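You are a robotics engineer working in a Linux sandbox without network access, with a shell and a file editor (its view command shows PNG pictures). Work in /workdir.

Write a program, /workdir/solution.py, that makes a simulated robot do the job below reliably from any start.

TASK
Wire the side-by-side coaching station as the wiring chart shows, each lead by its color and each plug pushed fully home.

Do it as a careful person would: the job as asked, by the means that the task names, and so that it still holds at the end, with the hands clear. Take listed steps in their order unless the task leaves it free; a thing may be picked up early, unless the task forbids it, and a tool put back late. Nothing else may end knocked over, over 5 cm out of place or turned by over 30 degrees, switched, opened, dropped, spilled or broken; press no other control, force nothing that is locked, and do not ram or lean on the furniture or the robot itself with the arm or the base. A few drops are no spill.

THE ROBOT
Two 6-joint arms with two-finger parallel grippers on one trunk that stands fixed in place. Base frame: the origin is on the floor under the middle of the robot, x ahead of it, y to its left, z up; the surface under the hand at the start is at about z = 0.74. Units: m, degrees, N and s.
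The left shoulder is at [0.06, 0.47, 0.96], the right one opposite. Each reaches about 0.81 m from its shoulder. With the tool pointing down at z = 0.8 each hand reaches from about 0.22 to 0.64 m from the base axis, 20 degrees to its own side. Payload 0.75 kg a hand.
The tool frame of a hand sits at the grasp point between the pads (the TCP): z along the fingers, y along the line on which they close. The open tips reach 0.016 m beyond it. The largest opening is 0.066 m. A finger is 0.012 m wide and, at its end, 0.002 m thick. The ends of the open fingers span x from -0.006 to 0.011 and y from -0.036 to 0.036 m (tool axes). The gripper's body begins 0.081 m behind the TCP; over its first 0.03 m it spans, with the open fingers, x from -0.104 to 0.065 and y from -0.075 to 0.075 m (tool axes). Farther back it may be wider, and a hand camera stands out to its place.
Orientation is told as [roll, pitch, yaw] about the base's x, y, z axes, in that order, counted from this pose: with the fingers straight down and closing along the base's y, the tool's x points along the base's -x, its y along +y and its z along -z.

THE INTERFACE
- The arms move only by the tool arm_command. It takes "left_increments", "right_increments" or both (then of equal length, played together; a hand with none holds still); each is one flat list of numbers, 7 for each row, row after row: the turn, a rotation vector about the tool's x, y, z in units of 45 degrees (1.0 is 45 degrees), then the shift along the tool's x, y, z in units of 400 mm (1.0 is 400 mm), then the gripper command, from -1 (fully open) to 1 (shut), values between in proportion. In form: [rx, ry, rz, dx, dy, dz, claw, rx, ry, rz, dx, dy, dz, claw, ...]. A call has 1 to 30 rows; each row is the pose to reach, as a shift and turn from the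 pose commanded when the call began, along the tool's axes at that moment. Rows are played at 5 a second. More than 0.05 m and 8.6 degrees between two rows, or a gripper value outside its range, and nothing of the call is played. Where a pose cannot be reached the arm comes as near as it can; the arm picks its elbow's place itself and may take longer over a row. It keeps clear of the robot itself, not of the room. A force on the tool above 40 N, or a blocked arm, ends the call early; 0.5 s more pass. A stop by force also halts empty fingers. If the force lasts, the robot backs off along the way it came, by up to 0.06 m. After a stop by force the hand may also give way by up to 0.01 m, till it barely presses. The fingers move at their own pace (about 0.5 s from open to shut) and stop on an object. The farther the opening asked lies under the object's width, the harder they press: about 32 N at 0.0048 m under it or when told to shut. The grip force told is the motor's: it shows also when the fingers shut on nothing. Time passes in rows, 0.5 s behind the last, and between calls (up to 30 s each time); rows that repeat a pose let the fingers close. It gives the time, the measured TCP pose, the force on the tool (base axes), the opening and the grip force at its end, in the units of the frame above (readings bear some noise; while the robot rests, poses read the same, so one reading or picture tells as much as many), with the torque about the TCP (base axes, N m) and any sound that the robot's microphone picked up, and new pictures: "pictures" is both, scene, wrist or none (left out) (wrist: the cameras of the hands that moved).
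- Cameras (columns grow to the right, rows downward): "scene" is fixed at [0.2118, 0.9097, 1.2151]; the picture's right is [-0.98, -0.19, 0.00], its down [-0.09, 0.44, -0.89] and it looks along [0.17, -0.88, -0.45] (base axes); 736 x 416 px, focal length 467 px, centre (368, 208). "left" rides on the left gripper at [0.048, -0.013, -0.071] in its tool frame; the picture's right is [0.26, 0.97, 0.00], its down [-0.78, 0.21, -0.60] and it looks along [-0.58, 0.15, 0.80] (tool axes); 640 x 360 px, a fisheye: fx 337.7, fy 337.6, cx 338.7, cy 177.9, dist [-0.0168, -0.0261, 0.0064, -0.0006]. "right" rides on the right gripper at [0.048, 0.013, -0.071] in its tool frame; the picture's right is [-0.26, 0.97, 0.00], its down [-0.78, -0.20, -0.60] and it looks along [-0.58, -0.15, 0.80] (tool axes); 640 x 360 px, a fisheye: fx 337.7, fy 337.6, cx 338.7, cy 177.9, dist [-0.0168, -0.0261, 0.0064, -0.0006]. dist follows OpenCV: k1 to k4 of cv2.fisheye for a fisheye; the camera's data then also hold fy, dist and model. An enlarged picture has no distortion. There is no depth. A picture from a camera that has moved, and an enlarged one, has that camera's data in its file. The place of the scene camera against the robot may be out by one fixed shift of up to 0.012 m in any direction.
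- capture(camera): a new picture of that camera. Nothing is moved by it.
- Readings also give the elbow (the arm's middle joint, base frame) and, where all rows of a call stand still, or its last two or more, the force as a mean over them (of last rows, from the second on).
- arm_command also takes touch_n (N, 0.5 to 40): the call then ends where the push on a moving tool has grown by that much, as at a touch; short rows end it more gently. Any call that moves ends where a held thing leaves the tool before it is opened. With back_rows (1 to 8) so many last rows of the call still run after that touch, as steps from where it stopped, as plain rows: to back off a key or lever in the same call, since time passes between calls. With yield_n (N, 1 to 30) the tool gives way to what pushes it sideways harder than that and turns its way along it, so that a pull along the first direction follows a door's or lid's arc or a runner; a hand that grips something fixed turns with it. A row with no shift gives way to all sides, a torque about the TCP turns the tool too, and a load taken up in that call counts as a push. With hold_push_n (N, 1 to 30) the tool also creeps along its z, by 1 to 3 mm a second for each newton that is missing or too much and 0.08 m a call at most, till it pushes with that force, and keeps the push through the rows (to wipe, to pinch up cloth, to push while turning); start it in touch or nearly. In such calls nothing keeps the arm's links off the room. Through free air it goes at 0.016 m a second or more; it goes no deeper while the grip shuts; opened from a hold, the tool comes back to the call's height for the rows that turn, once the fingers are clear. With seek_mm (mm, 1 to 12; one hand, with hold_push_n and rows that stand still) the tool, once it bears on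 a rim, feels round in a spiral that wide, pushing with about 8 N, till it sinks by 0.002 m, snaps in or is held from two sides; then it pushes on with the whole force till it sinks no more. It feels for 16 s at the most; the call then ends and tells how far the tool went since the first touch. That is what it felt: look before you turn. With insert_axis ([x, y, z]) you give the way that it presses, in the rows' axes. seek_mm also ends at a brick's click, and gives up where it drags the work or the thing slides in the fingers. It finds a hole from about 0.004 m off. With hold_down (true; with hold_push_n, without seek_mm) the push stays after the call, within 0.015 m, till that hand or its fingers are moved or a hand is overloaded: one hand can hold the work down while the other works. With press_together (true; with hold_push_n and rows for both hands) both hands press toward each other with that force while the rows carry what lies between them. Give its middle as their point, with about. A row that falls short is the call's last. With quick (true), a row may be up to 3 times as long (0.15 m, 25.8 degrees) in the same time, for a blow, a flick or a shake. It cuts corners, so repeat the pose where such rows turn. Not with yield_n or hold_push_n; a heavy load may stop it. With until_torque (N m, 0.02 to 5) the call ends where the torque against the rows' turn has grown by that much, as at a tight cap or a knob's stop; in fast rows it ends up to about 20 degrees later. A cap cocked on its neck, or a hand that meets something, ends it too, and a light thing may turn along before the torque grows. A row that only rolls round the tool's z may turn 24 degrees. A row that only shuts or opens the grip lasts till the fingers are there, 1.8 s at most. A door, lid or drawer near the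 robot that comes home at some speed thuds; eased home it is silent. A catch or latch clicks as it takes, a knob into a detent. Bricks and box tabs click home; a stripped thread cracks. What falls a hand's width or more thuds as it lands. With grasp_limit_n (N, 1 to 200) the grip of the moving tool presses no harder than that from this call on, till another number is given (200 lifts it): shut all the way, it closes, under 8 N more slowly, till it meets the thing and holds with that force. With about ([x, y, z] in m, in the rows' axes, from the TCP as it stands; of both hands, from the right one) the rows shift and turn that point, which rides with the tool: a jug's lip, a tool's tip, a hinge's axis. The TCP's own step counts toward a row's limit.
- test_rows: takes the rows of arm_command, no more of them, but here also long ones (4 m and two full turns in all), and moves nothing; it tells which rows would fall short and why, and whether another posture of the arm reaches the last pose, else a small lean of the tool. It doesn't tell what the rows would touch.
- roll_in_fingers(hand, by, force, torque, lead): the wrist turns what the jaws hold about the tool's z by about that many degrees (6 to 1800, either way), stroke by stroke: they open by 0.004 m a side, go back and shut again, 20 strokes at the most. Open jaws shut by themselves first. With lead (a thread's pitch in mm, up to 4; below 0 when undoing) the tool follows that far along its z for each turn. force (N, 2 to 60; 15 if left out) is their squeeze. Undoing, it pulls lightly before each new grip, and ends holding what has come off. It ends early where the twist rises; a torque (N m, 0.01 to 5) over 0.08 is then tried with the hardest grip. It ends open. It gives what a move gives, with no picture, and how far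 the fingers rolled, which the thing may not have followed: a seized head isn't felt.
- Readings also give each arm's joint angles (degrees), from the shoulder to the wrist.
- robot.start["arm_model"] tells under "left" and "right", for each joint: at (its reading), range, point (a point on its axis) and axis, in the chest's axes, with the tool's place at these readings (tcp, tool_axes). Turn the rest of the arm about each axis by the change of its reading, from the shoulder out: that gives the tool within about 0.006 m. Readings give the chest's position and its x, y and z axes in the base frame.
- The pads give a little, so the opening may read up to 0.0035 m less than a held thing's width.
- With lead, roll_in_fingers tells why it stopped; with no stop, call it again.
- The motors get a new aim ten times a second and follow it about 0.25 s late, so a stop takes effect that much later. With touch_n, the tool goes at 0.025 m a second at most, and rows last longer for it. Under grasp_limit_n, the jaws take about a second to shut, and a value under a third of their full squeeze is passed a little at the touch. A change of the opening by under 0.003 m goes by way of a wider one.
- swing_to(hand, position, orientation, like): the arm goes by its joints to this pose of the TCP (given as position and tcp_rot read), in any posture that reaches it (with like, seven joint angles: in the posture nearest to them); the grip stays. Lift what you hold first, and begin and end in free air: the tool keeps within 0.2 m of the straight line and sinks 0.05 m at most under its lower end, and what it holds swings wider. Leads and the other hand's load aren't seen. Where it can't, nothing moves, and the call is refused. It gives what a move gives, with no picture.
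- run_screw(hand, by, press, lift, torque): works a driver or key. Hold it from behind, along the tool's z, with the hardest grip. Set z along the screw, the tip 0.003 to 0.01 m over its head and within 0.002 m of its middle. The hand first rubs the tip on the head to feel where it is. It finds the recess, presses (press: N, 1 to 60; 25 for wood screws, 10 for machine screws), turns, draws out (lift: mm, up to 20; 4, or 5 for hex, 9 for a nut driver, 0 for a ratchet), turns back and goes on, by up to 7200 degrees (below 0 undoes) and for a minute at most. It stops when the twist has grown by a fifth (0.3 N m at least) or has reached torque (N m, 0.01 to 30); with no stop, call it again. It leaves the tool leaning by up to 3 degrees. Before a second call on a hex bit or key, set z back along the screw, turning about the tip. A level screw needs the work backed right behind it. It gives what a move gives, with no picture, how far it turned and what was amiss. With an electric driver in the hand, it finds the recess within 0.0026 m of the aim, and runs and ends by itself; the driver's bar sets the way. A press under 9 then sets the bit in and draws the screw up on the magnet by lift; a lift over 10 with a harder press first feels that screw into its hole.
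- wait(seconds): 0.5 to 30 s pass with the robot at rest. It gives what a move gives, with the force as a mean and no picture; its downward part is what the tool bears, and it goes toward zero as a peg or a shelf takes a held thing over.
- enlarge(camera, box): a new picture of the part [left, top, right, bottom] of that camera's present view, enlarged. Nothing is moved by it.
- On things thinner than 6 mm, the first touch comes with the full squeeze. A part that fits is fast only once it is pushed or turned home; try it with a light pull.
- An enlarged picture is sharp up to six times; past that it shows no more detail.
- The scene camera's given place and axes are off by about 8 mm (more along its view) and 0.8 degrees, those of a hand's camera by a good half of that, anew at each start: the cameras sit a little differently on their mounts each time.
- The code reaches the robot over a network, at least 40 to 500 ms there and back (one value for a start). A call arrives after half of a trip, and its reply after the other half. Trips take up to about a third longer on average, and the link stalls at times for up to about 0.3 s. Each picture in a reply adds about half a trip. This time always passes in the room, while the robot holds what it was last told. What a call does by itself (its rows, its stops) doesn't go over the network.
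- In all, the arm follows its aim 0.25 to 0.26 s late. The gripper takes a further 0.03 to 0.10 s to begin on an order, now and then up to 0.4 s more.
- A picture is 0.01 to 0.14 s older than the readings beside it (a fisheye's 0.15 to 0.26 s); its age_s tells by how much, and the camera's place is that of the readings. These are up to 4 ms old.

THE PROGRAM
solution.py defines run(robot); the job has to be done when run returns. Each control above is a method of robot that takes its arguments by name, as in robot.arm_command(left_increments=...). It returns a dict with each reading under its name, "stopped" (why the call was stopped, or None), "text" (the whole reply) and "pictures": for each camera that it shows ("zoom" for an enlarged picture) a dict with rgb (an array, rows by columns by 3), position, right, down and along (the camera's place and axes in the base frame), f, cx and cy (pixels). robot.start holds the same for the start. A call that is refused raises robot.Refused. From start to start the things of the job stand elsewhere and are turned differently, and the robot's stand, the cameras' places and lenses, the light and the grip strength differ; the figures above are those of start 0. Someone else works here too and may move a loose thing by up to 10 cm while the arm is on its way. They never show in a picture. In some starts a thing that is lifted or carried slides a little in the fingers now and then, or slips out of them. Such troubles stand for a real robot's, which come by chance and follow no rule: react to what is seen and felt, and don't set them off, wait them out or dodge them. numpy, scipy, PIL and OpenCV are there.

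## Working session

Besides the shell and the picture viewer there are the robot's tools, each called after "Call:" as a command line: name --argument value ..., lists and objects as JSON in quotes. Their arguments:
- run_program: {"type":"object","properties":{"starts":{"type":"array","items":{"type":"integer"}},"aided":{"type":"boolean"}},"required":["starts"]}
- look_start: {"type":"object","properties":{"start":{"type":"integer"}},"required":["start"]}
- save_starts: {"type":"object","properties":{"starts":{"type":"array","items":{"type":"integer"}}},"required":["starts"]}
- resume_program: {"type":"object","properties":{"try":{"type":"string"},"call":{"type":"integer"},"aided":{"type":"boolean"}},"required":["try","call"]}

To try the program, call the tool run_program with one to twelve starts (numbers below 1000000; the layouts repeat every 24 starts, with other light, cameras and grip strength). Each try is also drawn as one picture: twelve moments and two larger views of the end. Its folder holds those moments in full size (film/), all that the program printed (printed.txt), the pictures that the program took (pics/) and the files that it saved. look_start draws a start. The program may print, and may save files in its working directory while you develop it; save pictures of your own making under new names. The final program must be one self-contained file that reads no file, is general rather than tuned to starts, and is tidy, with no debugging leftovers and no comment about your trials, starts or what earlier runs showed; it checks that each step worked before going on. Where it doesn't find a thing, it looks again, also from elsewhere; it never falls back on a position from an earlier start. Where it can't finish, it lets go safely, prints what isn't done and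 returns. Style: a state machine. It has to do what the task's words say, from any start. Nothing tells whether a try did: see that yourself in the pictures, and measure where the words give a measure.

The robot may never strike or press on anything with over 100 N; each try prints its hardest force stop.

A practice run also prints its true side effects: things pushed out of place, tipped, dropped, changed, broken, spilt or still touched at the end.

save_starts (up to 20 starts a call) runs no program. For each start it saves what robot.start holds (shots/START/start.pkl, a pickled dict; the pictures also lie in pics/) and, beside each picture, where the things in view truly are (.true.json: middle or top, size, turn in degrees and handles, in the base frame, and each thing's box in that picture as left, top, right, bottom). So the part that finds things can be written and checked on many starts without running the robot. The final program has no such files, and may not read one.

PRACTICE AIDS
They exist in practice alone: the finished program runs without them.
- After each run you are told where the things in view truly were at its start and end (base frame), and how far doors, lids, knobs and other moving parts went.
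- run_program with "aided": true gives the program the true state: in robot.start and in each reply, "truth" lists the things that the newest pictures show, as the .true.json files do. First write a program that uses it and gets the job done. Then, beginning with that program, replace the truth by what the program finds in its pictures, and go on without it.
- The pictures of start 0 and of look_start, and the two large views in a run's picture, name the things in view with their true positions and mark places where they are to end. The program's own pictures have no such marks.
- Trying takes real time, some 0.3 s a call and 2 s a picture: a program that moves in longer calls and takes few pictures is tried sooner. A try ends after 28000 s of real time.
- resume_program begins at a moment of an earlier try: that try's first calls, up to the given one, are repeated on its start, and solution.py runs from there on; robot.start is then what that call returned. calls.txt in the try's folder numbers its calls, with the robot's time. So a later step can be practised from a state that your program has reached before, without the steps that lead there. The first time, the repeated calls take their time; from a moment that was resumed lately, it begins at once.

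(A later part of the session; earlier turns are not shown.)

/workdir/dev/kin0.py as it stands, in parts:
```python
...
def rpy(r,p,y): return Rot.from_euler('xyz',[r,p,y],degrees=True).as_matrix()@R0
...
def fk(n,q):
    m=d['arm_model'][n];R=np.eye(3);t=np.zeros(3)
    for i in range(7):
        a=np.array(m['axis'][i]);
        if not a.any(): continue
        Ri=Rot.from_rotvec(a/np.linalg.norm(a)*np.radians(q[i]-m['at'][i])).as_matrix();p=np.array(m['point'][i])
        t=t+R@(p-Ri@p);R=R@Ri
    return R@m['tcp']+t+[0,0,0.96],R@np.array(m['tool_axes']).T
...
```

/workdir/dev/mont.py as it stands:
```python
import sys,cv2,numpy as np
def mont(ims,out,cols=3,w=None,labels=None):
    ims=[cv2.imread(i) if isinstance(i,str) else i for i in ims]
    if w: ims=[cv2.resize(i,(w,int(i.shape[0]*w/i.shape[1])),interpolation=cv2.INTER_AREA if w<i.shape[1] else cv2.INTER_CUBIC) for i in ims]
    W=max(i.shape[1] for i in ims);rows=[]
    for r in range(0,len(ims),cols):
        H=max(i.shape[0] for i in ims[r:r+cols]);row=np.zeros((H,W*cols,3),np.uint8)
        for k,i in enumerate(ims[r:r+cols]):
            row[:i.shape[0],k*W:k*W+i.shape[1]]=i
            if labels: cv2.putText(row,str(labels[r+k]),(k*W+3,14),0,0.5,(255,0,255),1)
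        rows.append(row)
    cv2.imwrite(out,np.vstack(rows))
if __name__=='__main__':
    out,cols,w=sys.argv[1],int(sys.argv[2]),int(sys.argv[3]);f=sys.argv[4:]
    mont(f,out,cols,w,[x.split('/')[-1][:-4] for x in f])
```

View /workdir/v/a.png

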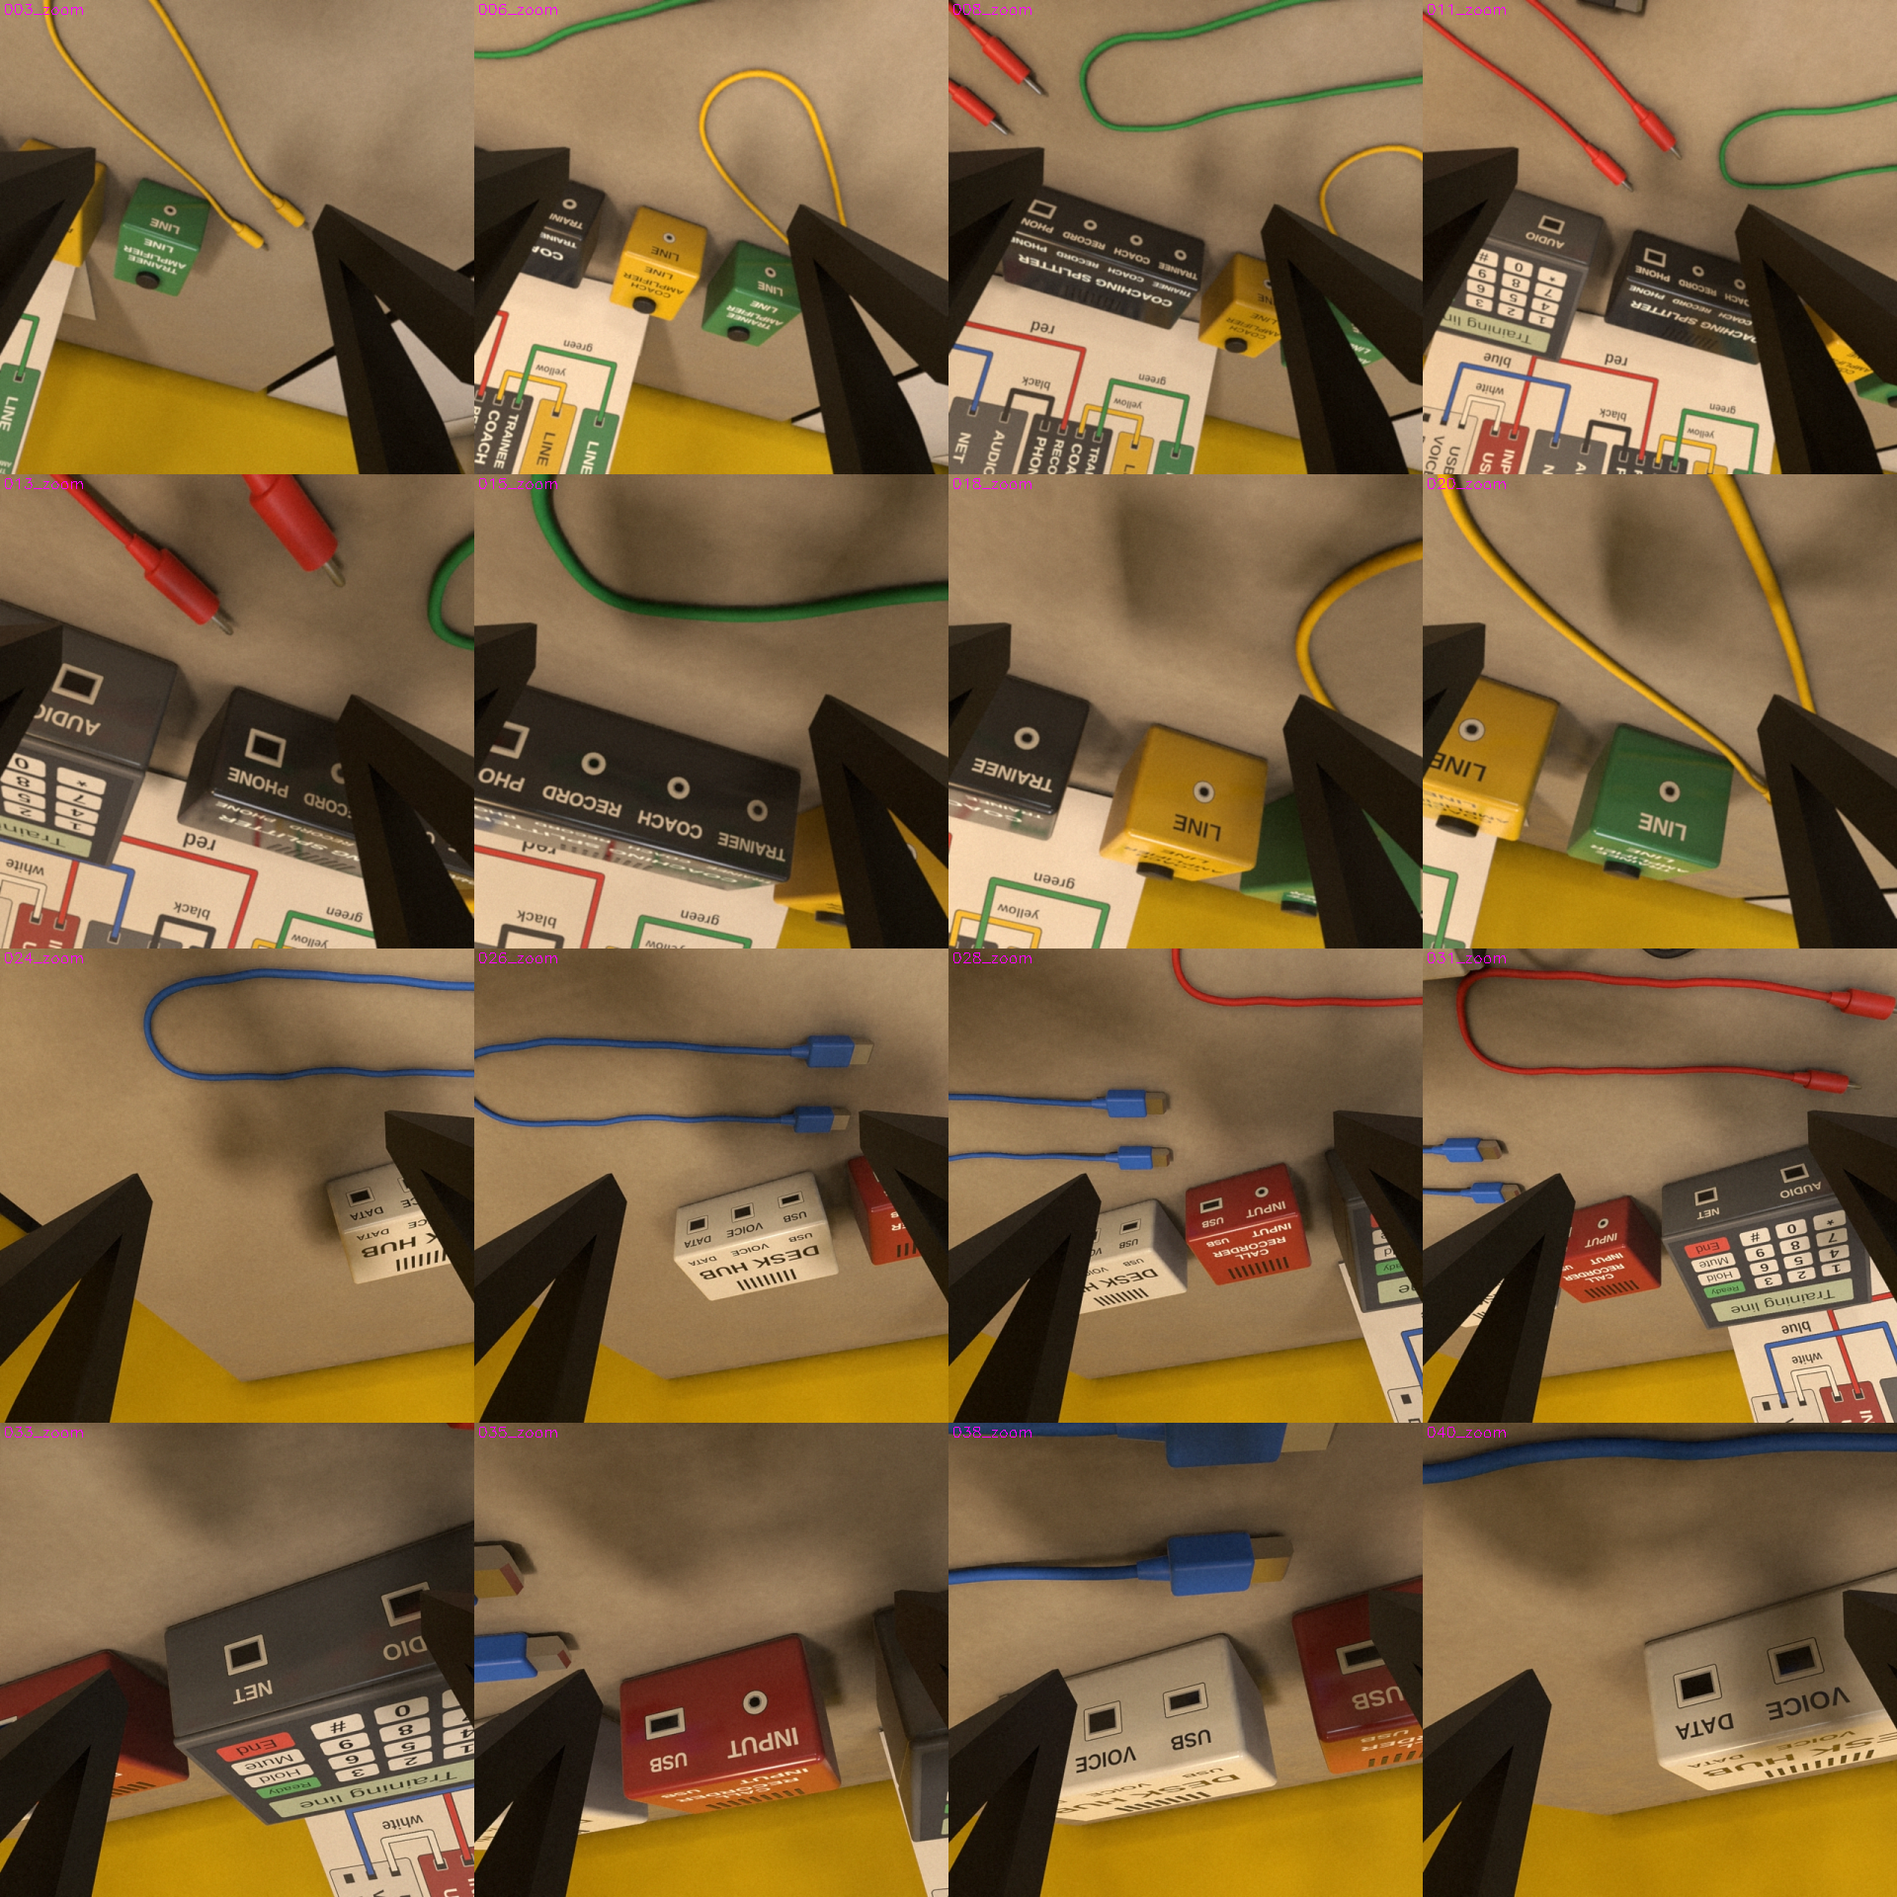

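```bash
cd /workdir; cat > dev/sfm.py <<'EOF'
import numpy as np,cv2,json,glob,sys,pickle
from scipy.spatial.transform import Rotation as Rot
from scipy.optimize import least_squares
from scipy.sparse import lil_matrix
def load(f):
    j=json.load(open(f[:-4]+'.json'));j['im']=cv2.imread(f);j['R']=np.array([j['right'],j['down'],j['along']]).T;j['R']=Rot.from_matrix(j['R']).as_matrix();j['p']=np.array(j['position']);j['file']=f;return j
def sfm(files):
    V=[load(f) for f in files];sift=cv2.SIFT_create(contrastThreshold=0.02)
    for v in V:
        k,d=sift.detectAndCompute(cv2.cvtColor(v['im'],cv2.COLOR_BGR2GRAY),None);v['k']=np.array([x.pt for x in k])-0.25+0.5;v['d']=d
        v['n']=np.c_[(v['k']-[v['cx'],v['cy']])/v['f'],np.ones(len(k))]
    par={}
    def find(a):
        while par.setdefault(a,a)!=a:a=par[a]
        return a
    for i,a in enumerate(V):
        for j,b in enumerate(V[:i]):
            if np.linalg.norm(a['p']-b['p'])>0.3: continue
            m=[(x.queryIdx,x.trainIdx) for x,y in cv2.BFMatcher().knnMatch(a['d'],b['d'],k=2) if x.distance<0.8*y.distance]
            m=np.array([x for x in m if np.linalg.norm(a['k'][x[0]]-b['k'][x[1]])>5])
            if len(m)<15: continue
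            E,ok=cv2.findEssentialMat(a['n'][m[:,0],:2],b['n'][m[:,1],:2],np.eye(3),cv2.USAC_MAGSAC,0.999,0.0015)
            if ok is None or ok.sum()<20: continue
            for x,y in m[ok.ravel()>0]: par[find((i,x))]=find((j,y))
    tr={}
    for a in list(par): tr.setdefault(find(a),[]).append(a)
    P=[];O=[]
    for t in tr.values():
        if len({a for a,_ in t})!=len(t): continue
        A=np.zeros((3,3));b=np.zeros(3);Ms=[]
        for i,k in t:
            d=V[i]['R']@V[i]['n'][k];d/=np.linalg.norm(d);M=np.eye(3)-np.outer(d,d);A+=M;b+=M@V[i]['p'];Ms.append((M,V[i]['p']))
        X=np.linalg.solve(A+1e-9*np.eye(3),b)
        if not(0.68<X[2]<1.0 and 0.3<X[0]<0.9) or max(np.linalg.norm(M@(X-p)) for M,p in Ms)>0.02: continue
        for i,k in t:O.append((i,len(P),*V[i]['n'][k][:2],V[i]['f']))
        P.append(X)
    P=np.array(P);O=np.array(O);n=len(V);Rs=np.array([v['R'] for v in V]);ps=np.array([v['p'] for v in V])
    c=np.zeros((n,6));ci=O[:,0].astype(int);pi=O[:,1].astype(int)
    from scipy.sparse import coo_matrix,diags
    from scipy.sparse.linalg import spsolve
    def res(c,P):
        R=Rot.from_rotvec(c[:,:3]).as_matrix()@Rs;X=np.einsum('nij,ni->nj',R[ci],P[pi]-(ps+c[:,3:])[ci]);return (X[:,:2]/X[:,2:]-O[:,2:4])*O[:,4:]
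    for it in range(70):
        r=res(c,P);s=max(0.4,30*0.88**it);w=np.repeat(1/np.sqrt(1+(r**2).sum(1)/s**2),2);I=[];J=[];D=[]
        for k in range(9):
            c2=c.copy();P2=P.copy()
            if k<6:c2[:,k]+=1e-7
            else:P2[:,k-6]+=1e-7
            D.append(((res(c2,P2)-r)/1e-7).ravel()*w);I.append(np.arange(2*len(O)));J.append(np.repeat(ci*6+k if k<6 else 6*n+pi*3+k-6,2))
        Jm=coo_matrix((np.concatenate(D),(np.concatenate(I),np.concatenate(J))),shape=(2*len(O),6*n+3*len(P))).tocsr()
        pw=np.r_[np.tile([20]*3+[100]*3,n),np.zeros(3*len(P))]**2
        H=Jm.T@Jm;H=H+diags(pw+100+1e-6*H.diagonal())
        dx=spsolve(H.tocsc(),-Jm.T@(r.ravel()*w)-pw*np.r_[c.ravel(),np.zeros(3*len(P))],permc_spec='MMD_AT_PLUS_A');c+=dx[:6*n].reshape(n,6);P+=np.clip(dx[6*n:].reshape(-1,3),-.02,.02)
    e=np.linalg.norm(res(c,P),axis=1);good=np.ones(len(P),bool);good[pi[e>0.8]]=False
    print(len(P),good.sum(),np.median(e))
    for i,v in enumerate(V):
        v['R']=Rot.from_rotvec(c[i,:3]).as_matrix()@v['R'];v['p']=v['p']+c[i,3:];print(i,(good[pi]&(ci==i)).sum(),np.round(np.degrees(c[i,:3]),1),np.round(c[i,3:]*1000,1),end=' | ')
        for k in 'kdn': v.pop(k)
    return V,P[good]
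if __name__=='__main__':
    for s in (0,17):
        fs=sorted(glob.glob(f'runs/005_start{s}/pics/*zoom.png'))
        if s==0: fs+=[f'runs/004_start0/pics/{i:03d}_zoom.png' for i in (2,6,9,11,19,21,23)]
        pickle.dump(sfm(fs),open(f'dev/sfm{s}.pkl','wb'))
EOF
time python3 dev/sfm.py; cat > dev/ortho.py <<'EOF'
import numpy as np,cv2,pickle
outs=[]
for s in (0,17):
    V,P=pickle.load(open(f'dev/sfm{s}.pkl','rb'));rng=np.random.default_rng(0)
    def plane(P,n0):
        best=(0,)
        for _ in range(20000):
            a=P[rng.choice(len(P),3,False)];n=np.cross(a[1]-a[0],a[2]-a[0]);n/=np.linalg.norm(n)+1e-12
            if abs(n@n0)<0.97: continue
            m=abs((P-a[0])@n)<0.0007
            if m.sum()>best[0]:best=(m.sum(),m)
        Q=P[best[1]];c=Q.mean(0);n=np.linalg.svd(Q-c)[2][2];return c,n*np.sign(n@n0),best[0]
    c,nx,k=plane(P,[1,0,0]);c2,nz,k2=plane(P,[0,0,1]);print(c,nx,k,c2,nz,k2,np.degrees(np.arcsin(nx@nz)))
    ny=np.cross(nz,nx);ny/=np.linalg.norm(ny);nz=np.cross(nx,ny);R=np.c_[nx,ny,nz];o=c-nz*((c-c2)@nz)-ny*(c[1]/ny[1])
    Q=(P-o)@R*1000
    im=np.full((420,1800,3),255,np.uint8)
    for x,y,z in Q:
        if abs(x)<10: cv2.circle(im,(int(900-2*y),int(100-x*10)),1,(0,0,0),-1)
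        if abs(z)<10 and x<100: cv2.circle(im,(int(900-2*y),int(320-z*10)),1,(0,0,255),-1)
    outs.append(im);pickle.dump((V,P,R,o),open(f'dev/sfmb{s}.pkl','wb'))
cv2.imwrite('v/a.png',np.vstack(outs))
EOF
python3 dev/ortho.py
```

```text
713 628 0.11354304897407909
0 24 [ 1.4 -1.5 -2.7] [-13.8  -2.6   0. ] | 1 109 [ 1.2 -1.5 -2.9] [-9.5 -2.6 -1.9] | 2 151 [ 1.1 -1.5 -3. ] [-5.1 -1.4 -3.6] | 3 181 [ 1.  -1.6 -3.8] [-3.2  4.9 -4.6] | 4 96 [ 2.6 -0.3 -3.4] [-1.3  6.   2.6] | 5 50 [ 2.5 -0.  -2.8] [-2.7  1.3  2.7] | 6 44 [ 2.5 -0.3 -2.5] [-6.4 -0.5 -0.4] | 7 21 [ 2.4  0.1 -2.5] [-9.2 -0.9 -0.4] | 8 30 [0.7 2.5 0.4] [-4.3  5.4 -7.4] | 9 74 [-0.9  2.2  0.3] [-2.4 -0.3 -3.7] | 10 116 [-2.9  2.6 -0.9] [ 5.   5.  -2.4] | 11 162 [-2.8  2.6  0.5] [ 7.6 -2.1 -1.4] | 12 69 [-3.3  1.9 -1.5] [17.2 -4.4  4. ] | 13 11 [-3.7  2.4 -1.1] [15.8 -5.8  9.3] | 14 29 [-1.6 -0.2 -1.6] [15.4 -5.1  4.4] | 15 30 [-1.4 -0.5 -0.3] [15.4 -7.3  7.2] | 16 38 [-0.2 -1.3 -2.9] [-7.9 -0.3 -0.7] | 17 37 [ 1.  -1.5 -2.9] [-7.5  2.   1.1] | 18 48 [ 0.8 -1.2 -2.9] [-4.   1.5  1.7] | 19 40 [ 1.1 -1.1 -3.6] [-2.8  5.7  2.4] | 20 66 [-2.2  3.4  0.3] [ 8.  -0.7  1.3] | 21 36 [-0.5  0.6  0.2] [-0.3 -0.  -3.9] | 22 43 [-0.3  0.1  0.4] [-4.   2.2 -6.4] | 572 525 0.1028503511432228
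0 33 [-1.1 -3.7  3. ] [5.4 4.9 0.6] | 1 144 [-2.7 -1.3  2.3] [-0.1 -9.8  5.3] | 2 216 [-2.6 -0.3  2.2] [-2.4 -2.3  2.3] | 3 252 [-2.4  0.5  2.3] [-4.4  3.6  0.6] | 4 122 [-2.5  0.   2.2] [-8.5  7.2  1.3] | 5 45 [-2.4 -0.5  2.3] [-7.6  2.7  4.9] | 6 74 [-2.7 -1.   1.3] [-1.7  2.1  5.7] | 7 19 [-2.7 -0.8  0.2] [-0.1 -1.1  9.3] | 8 0 [0. 0. 0.] [0. 0. 0.] | 9 0 [0. 0. 0.] [0. 0. 0.] | 10 36 [ 1.   3.1 -3.3] [ 3.5 -6.1 -7.7] | 11 116 [ 0.3  1.8 -5.7] [  5.3  -2.9 -10.1] | 12 48 [ 2.  -0.4 -6.4] [ 7.   2.2 -7.8] | 13 20 [ 0.8  1.4 -3.1] [ 3.7 -0.3 -4.5] | 14 21 [-0.2  0.4 -0.6] [-3.7 -0.3  0.9] | 15 21 [ 0.1 -0.4  0.1] [ 3.7  0.3 -0.9] | [ 0.47128549 -0.08688023  0.79373822] [ 0.99982404 -0.0127896  -0.01372251] 78 [ 0.53481346 -0.04863886  0.82569053] [-0.23307004 -0.00901723  0.97241814] 74 -14.256172816924279
[0.57000143 0.06392298 0.79224305] [ 0.99713089 -0.0197867  -0.07306487] 46 [0.60944871 0.10962922 0.79921392] [-0.1870229  -0.0410838   0.98149608] 44 -14.915030015527991
real	0m24.686s
user	0m27.576s
sys	0m0.507s
```

View /workdir/v/a.png

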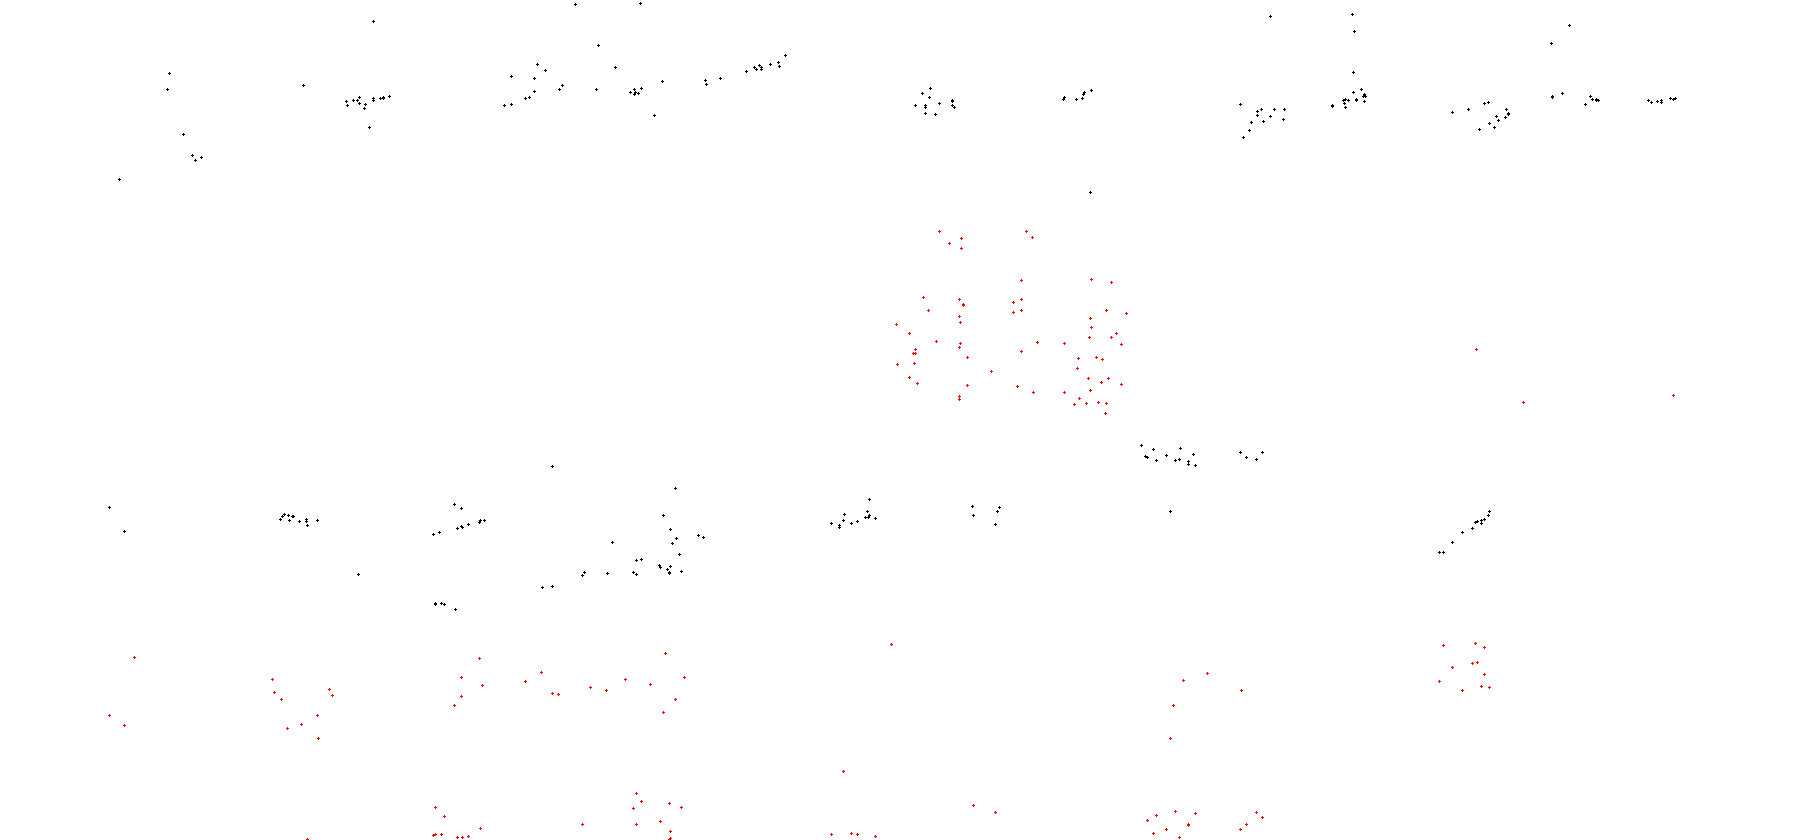

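```bash
cd /workdir; cat > dev/ortho2.py <<'EOF'
import numpy as np,cv2,pickle
V,P,R,o=pickle.load(open('dev/sfmb0.pkl','rb'))
nx=R[:,0];ny=np.cross([0,0,1],nx);ny/=np.linalg.norm(ny);nz=np.cross(nx,ny);o=o-nz*(o[2]-0.74);print(o,nx)
S=5;rows=[]
for y0,ids in ((385,(7,6,5)),(120,(4,12,13)),(-145,(13,14,15))):
  for i in ids:
    v=V[i]
    y,z=np.meshgrid(y0-np.arange(300*S)/S,75-np.arange(80*S)/S)
    X=(o+y[...,None]*ny/1000+z[...,None]*nz/1000-v['p'])@v['R']
    im=cv2.remap(v['im'],(X[...,0]/X[...,2]*v['f']+v['cx']-.5).astype('f4'),(X[...,1]/X[...,2]*v['f']+v['cy']-.5).astype('f4'),cv2.INTER_CUBIC)
    d=abs(X[...,0]/X[...,2])
    if i==ids[0]:out,bd=im,d
    else: out[d<bd]=im[d<bd];bd=np.minimum(d,bd)
  for yy in range(y0//10*10,y0-300,-10):
    cv2.line(out,((y0-yy)*S,0),((y0-yy)*S,10),(255,0,255));cv2.putText(out,str(yy),((y0-yy)*S-15,22),0,.4,(255,0,255))
  for zz in range(0,70,10): cv2.line(out,(0,(75-zz)*S),(10,(75-zz)*S),(255,0,255));cv2.putText(out,str(zz),(12,(75-zz)*S+4),0,.4,(255,0,255))
  rows.append(out)
cv2.imwrite('v/a.png',np.vstack(rows));pickle.dump((V,P,np.c_[nx,ny,nz],o),open('dev/sfmc0.pkl','wb'))
EOF
python3 dev/ortho2.py
```

```text
[ 4.71654410e-01 -3.90535099e-04  7.40008205e-01] [ 0.99982404 -0.0127896  -0.01372251]
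```

View /workdir/v/a.png

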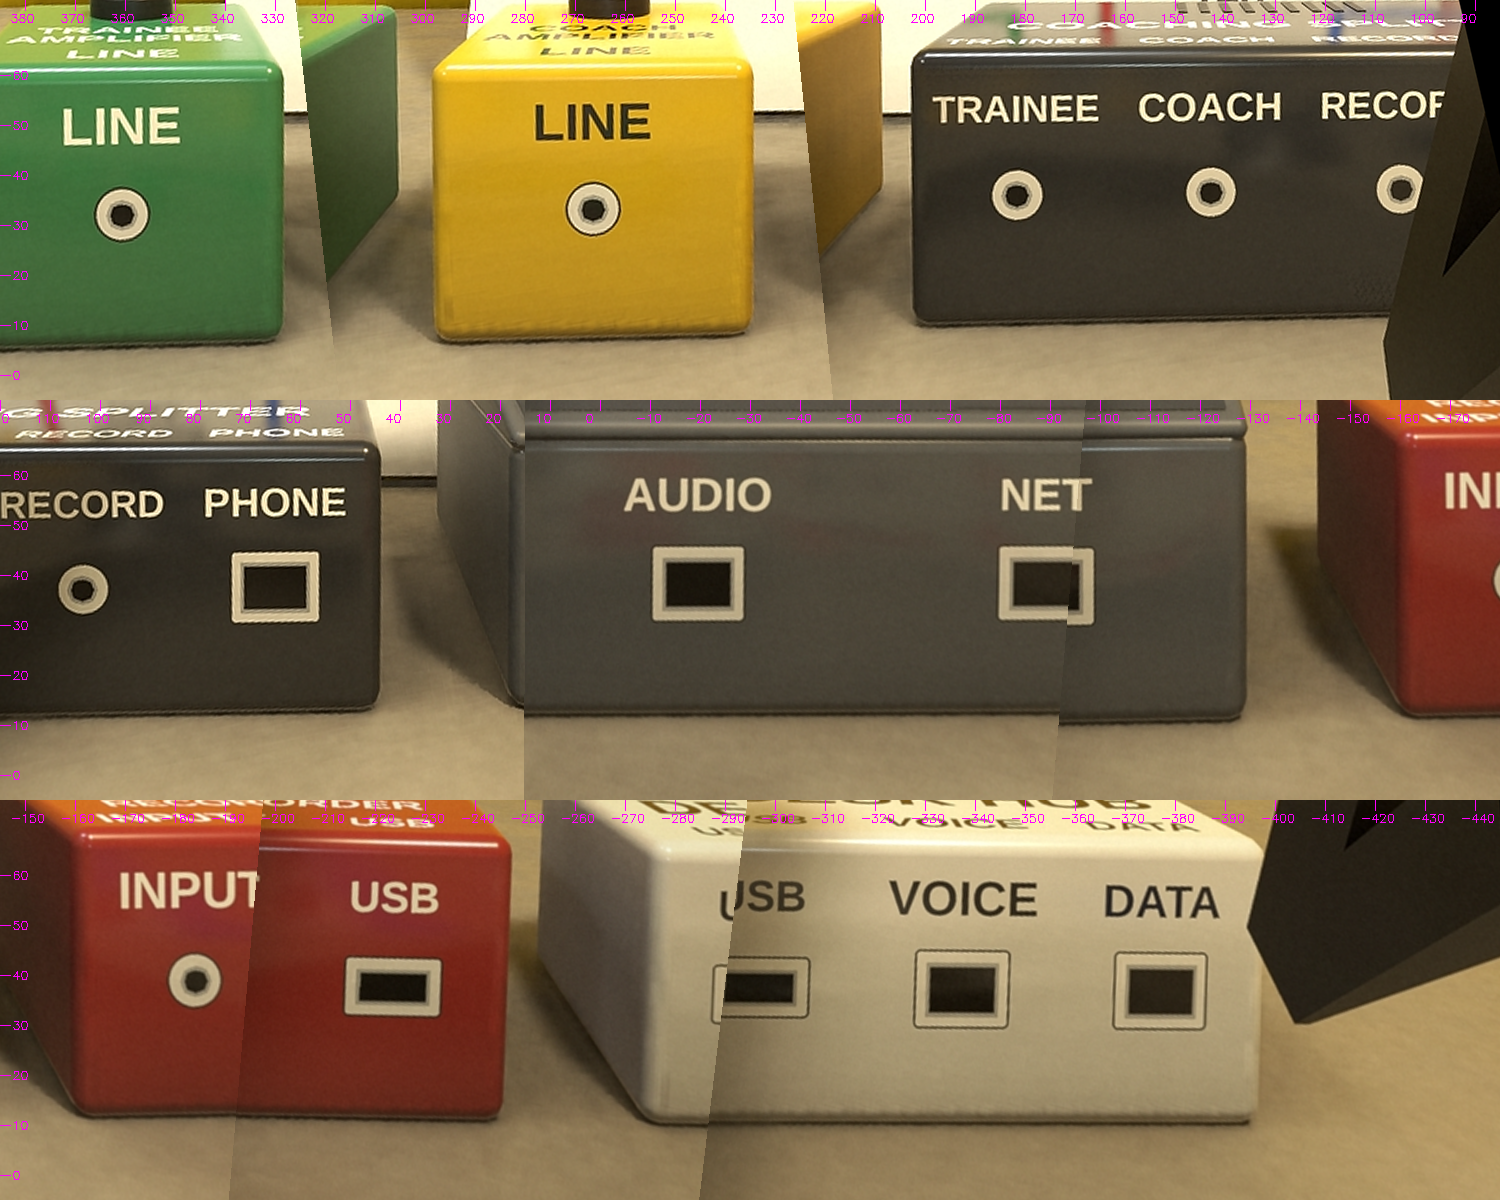

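```bash
cd /workdir; cat > dev/ortho3.py <<'EOF'
import numpy as np,cv2,pickle
V,P,R,o=pickle.load(open('dev/sfmc0.pkl','rb'))
S=2;rows=[]
for i in (0,1,2,3,11,10,9,8):
    v=V[i]
    y,x=np.meshgrid(420-np.arange(840*S)/S,190-np.arange(210*S)/S)
    X=(o+np.stack([x,y,66-np.clip(y-100,0,999)*0.018],-1)@R.T/1000-v['p'])@v['R']
    im=cv2.remap(v['im'],(X[...,0]/X[...,2]*v['f']+v['cx']-.5).astype('f4'),(X[...,1]/X[...,2]*v['f']+v['cy']-.5).astype('f4'),cv2.INTER_CUBIC)
    d=abs(X[...,0]/X[...,2])
    if i==0:out,bd=im,d
    else: out[d<bd]=im[d<bd];bd=np.minimum(d,bd)
for yy in range(400,-420,-20):
    cv2.line(out,((420-yy)*S,0),((420-yy)*S,10),(255,0,255));cv2.putText(out,str(yy),((420-yy)*S-15,22),0,.35,(255,0,255))
for xx in range(0,190,20): cv2.line(out,(0,(190-xx)*S),(1680,(190-xx)*S),(255,0,255));cv2.putText(out,str(xx),(12,(190-xx)*S-2),0,.4,(255,0,255))
cv2.imwrite('v/a.png',out)
Q=(P-o)@R*1000;Q[:,2]-=12;C=Q[(Q[:,0]>125)&(Q[:,2]>15)];print(np.polyfit(C[:,2],C[:,0],1),C.min(0),C.max(0))
# finger profile on the inner face of the far finger
import json
j=json.load(open('runs/004_start0/pics/003_zoom.json'));im=cv2.imread('runs/004_start0/pics/003_zoom.png')
from scipy.spatial.transform import Rotation as Rot
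Rt=Rot.from_euler('xyz',[.7,.9,.1],degrees=True).as_matrix()@np.diag([-1.,1,-1]);pt=np.array([0.3581, 0.2488, 0.8946])
Rc=Rt.T@np.array([j['right'],j['down'],j['along']]).T;pc=Rt.T@(j['position']-pt)*1000;print(Rc.T,pc)
outs=[]
for yy in (-33,33):
  x,z=np.meshgrid(np.arange(-60,60,.2),np.arange(-70,30,.2));X=(np.stack([x,x*0+yy,z],-1)-pc)@Rc
  o2=cv2.remap(im,(X[...,0]/X[...,2]*j['f']+j['cx']-.5).astype('f4'),(X[...,1]/X[...,2]*j['f']+j['cy']-.5).astype('f4'),cv2.INTER_CUBIC)
  o2=(255*(o2/255)**.5).astype('u1');o2[::50]=(255,0,255);o2[:,::50]=(255,0,255);o2[350]=255;o2[:,300]=255;outs.append(o2)
o2=np.hstack(outs);cv2.imwrite('v/a.png',np.vstack([out,np.pad(o2,((0,0),(0,480),(0,0)))]))
EOF
python3 dev/ortho3.py
```

```text
[  0.57079388 156.88038083] [128.21958433 -64.39272408  25.74133385] [255.14014163 329.55226603 173.17162335]
[[ 0.25222494  0.96763328  0.0065832 ]
 [-0.77440586  0.20595802 -0.59836643]
 [-0.58039846  0.14573285  0.80112231]] [ 47.83207375 -11.15802179 -70.49894518]
```

View /workdir/v/a.png

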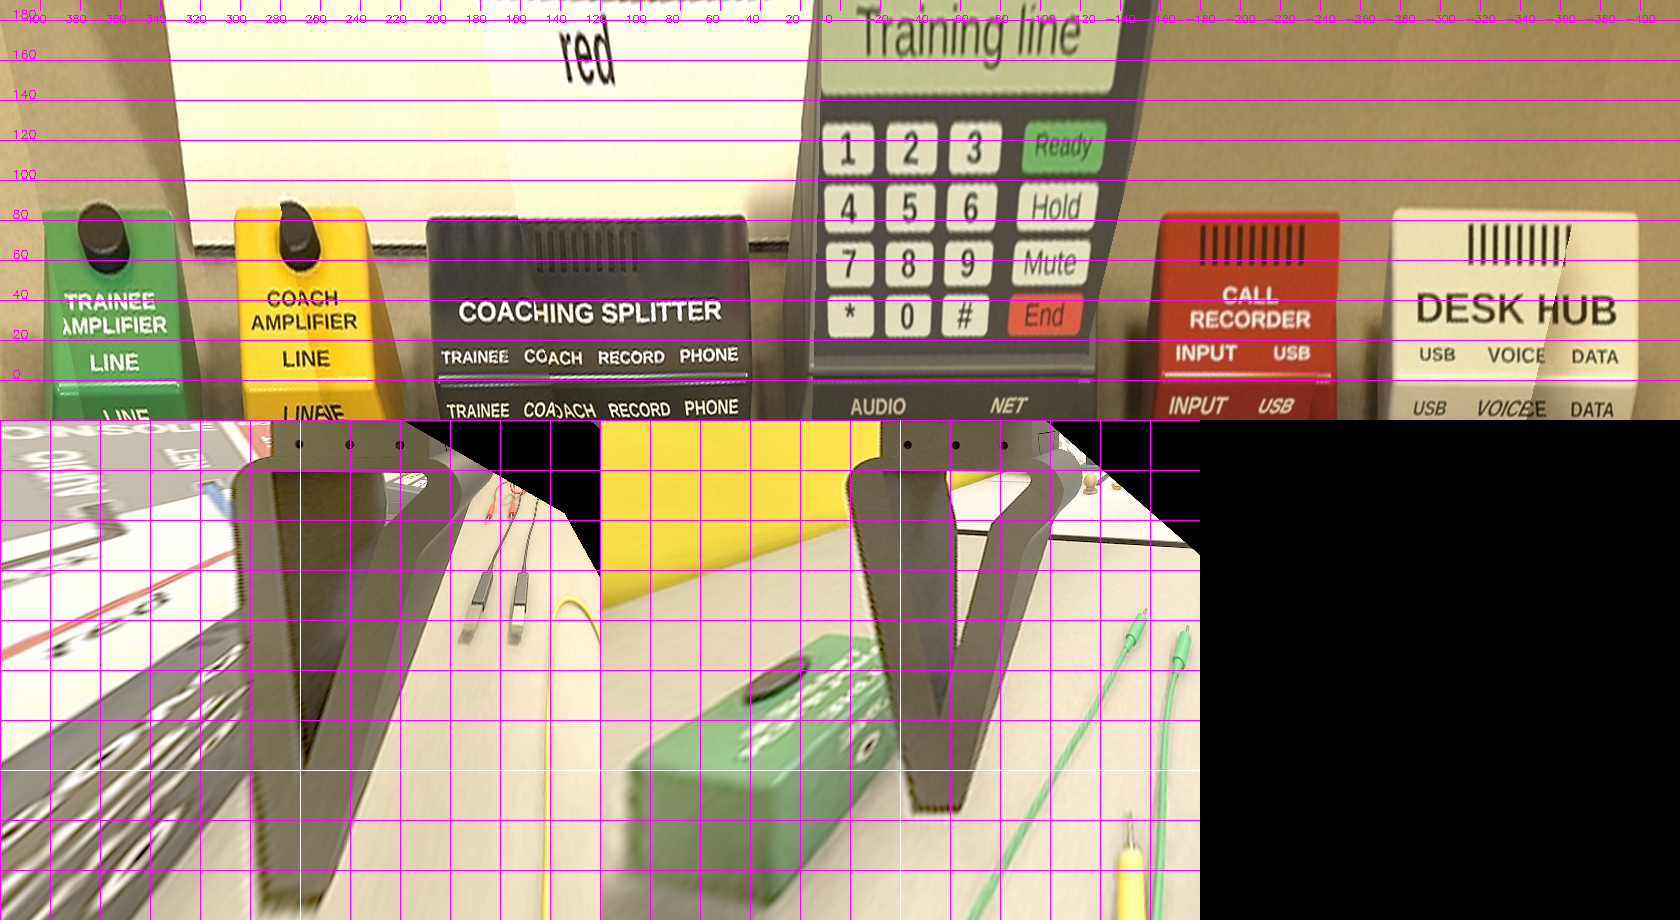

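```bash
cd /workdir; mkdir -p src
cat > dev/build.sh <<'EOF'
#!/bin/bash
# usage: build.sh [extra files]   -> solution.py ; lib.py for offline use
cd /workdir; cat src/[0-9]*.py > dev/lib.py; cat dev/lib.py "$@" > solution.py
EOF
chmod +x dev/build.sh
cat > src/00_head.py <<'EOF'
"""Wires the side-by-side coaching station.

Lengths are in mm and angles in radians. The station's frame has its origin on the table under the
devices' common front face: x points into the sockets, y to the left and z up.
"""
from dataclasses import dataclass, field
from functools import cached_property
from itertools import product

import cv2
import numpy as np
from scipy import ndimage
from scipy.spatial.transform import Rotation

DEG = np.pi / 180
X, Y, Z = np.eye(3)


# ---------------------------------------------------------------- geometry

def unit(v):
    return v / np.maximum(np.linalg.norm(v, axis=-1, keepdims=True), 1e-12)


def turn(rotvec):
    return Rotation.from_rotvec(rotvec).as_matrix()


def rotvec(matrix):
    return Rotation.from_matrix(matrix).as_rotvec()


def wrap(angle):
    return (angle + np.pi) % (2 * np.pi) - np.pi


def grid(xs, ys, zs):
    return np.array(list(product(xs, ys, zs)), float)


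class Pose:
    """A rigid transform: pose(points) maps points, a @ b chains two."""

    def __init__(self, R=np.eye(3), p=(0, 0, 0)):
        self.R, self.p = np.array(R, float), np.array(p, float)

    def __call__(self, points):
        return np.asarray(points) @ self.R.T + self.p

    def __matmul__(self, other):
        return Pose(self.R @ other.R, self(other.p))

    @property
    def inv(self):
        return Pose(self.R.T, -self.p @ self.R)

    @property
    def heading(self):
        return np.arctan2(self.R[1, 0], self.R[0, 0])

    def shifted(self, shift):
        return Pose(self.R, self.p + shift)

    def moved(self, step):
        """This pose after a step (turn, shift) along its own axes."""
        return self @ Pose(turn(step[:3]), step[3:])

    def step_to(self, other):
        return np.r_[rotvec(self.R.T @ other.R), (other.p - self.p) @ self.R]


def spread(turns, shifts):
    """Standard deviations of a step, from degrees and millimetres."""
    return np.r_[np.broadcast_to(turns, 3) * DEG, np.broadcast_to(shifts, 3)]


def rounded_box(low, high, radius=0.0):
    """Points whose convex hull is a box with rounded edges."""
    low, high = np.array(low, float), np.array(high, float)
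    signs = grid(*[(-1, 1)] * 3)[:, None]
    bulge = unit(grid(*[(0, 0.45, 1)] * 3)[1:]) if radius else np.zeros((1, 3))
    return ((low + high) / 2 + signs * ((high - low) / 2 - radius + radius * bulge)).reshape(-1, 3)


def lathe(*rings):
    """Points on rings (x, radius) round the x axis."""
    a = np.linspace(0, 2 * np.pi, 36, endpoint=False)
    return np.vstack([np.c_[np.full_like(a, x), r * np.cos(a), r * np.sin(a)] for x, r in rings])


EOF
cat > dev/fing.py <<'EOF'
import sys;sys.path.insert(0,'dev')
from lib import *
import pickle,glob,json
from kin0 import fk,rpy
from mont import mont
ims=[]
for s in range(0,24,4):
    d=pickle.load(open(f'shots/{s}/start.pkl','rb'))
    for n in ('left','right'):
        c=d['pictures'][n];T=Pose(rpy(*d[n+'_tcp_rot']),np.array(d[n+'_position'])*1000);C=T.inv@Pose(np.array([c['right'],c['down'],c['along']]).T,c['position']*1000)
        a,b=fk(n,d[n+'_joint angles']);print(s,n,C.p.round(1),C.R.T.round(3).ravel(),(a*1000-T.p).round(1))
for s in (0,17):
    fs=sorted(glob.glob(f'runs/005_start{s}/pics/*zoom.png'))
    for f in (fs[0],fs[8]):
        im=cv2.imread(f)[130:640];ims.append((255*(im/255)**.45).astype('u1'))
mont(ims[:2],'v/a.png',2,900)
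print(open(fs[0][:-3]+'json').read(),open(fs[8][:-3]+'json').read())
EOF
dev/build.sh; python3 dev/fing.py
```

```text
0 left [ 47.3 -11.7 -70.9] [ 0.255  0.967  0.003 -0.776  0.206 -0.597 -0.578  0.15   0.802] [0.2 0.5 0.5]
0 right [ 48.   13.2 -71.1] [-0.256  0.967  0.002 -0.775 -0.204 -0.598 -0.578 -0.155  0.802] [ 0.   0.6 -0.3]
4 left [ 47.5 -12.1 -70.8] [ 0.258  0.966  0.003 -0.774  0.209 -0.597 -0.578  0.152  0.802] [-0.1  0.4  0.1]
4 right [ 47.6  13.4 -71.1] [-0.255  0.967  0.002 -0.776 -0.204 -0.597 -0.577 -0.153  0.802] [ 0.5  0.2 -0.2]
8 left [ 48.6 -13.4 -70.7] [ 0.253  0.967  0.    -0.777  0.204 -0.596 -0.576  0.151  0.803] [-0.1  0.  -0.4]
8 right [ 48.4  12.2 -70.8] [-0.258  0.966  0.001 -0.776 -0.206 -0.596 -0.575 -0.155  0.803] [0.3 0.1 0.2]
12 left [ 47.3 -13.3 -70.8] [ 0.256  0.967  0.001 -0.775  0.206 -0.598 -0.578  0.153  0.801] [0.5 0.7 0.3]
12 right [ 47.6  12.6 -71.1] [-0.255  0.967 -0.    -0.775 -0.205 -0.598 -0.578 -0.152  0.802] [-0.   0.3 -0.4]
16 left [ 48.2 -13.7 -71. ] [ 0.257  0.966 -0.    -0.776  0.206 -0.596 -0.576  0.154  0.803] [0.1 0.1 0.1]
16 right [ 47.8  12.2 -70.9] [-0.254  0.967 -0.    -0.776 -0.204 -0.597 -0.578 -0.152  0.802] [ 0.3  0.4 -0.4]
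20 left [ 48.5 -13.7 -70.8] [ 0.257  0.966 -0.    -0.775  0.206 -0.597 -0.577  0.154  0.802] [-0.4 -0.2 -0.4]
20 right [ 48.5  12.2 -71.2] [-0.255  0.967 -0.001 -0.776 -0.205 -0.597 -0.577 -0.152  0.802] [ 0.2 -0.1  0.1]
{"position": [0.366, 0.4072, 0.9623], "right": [-0.2439, 0.9661, -0.085], "down": [0.5887, 0.2171, 0.7786], "along": [0.7706, 0.1399, -0.6217], "f": 469.7, "cx": 293.6, "cy": 348.7, "age_s": 0.204} {"position": [0.3605, -0.3676, 0.9572], "right": [0.2489, 0.9652, 0.0802], "down": [0.6006, -0.2188, 0.769], "along": [0.7599, -0.1432, -0.6341], "f": 470.3, "cx": 340.0, "cy": 348.4, "age_s": 0.179}
```

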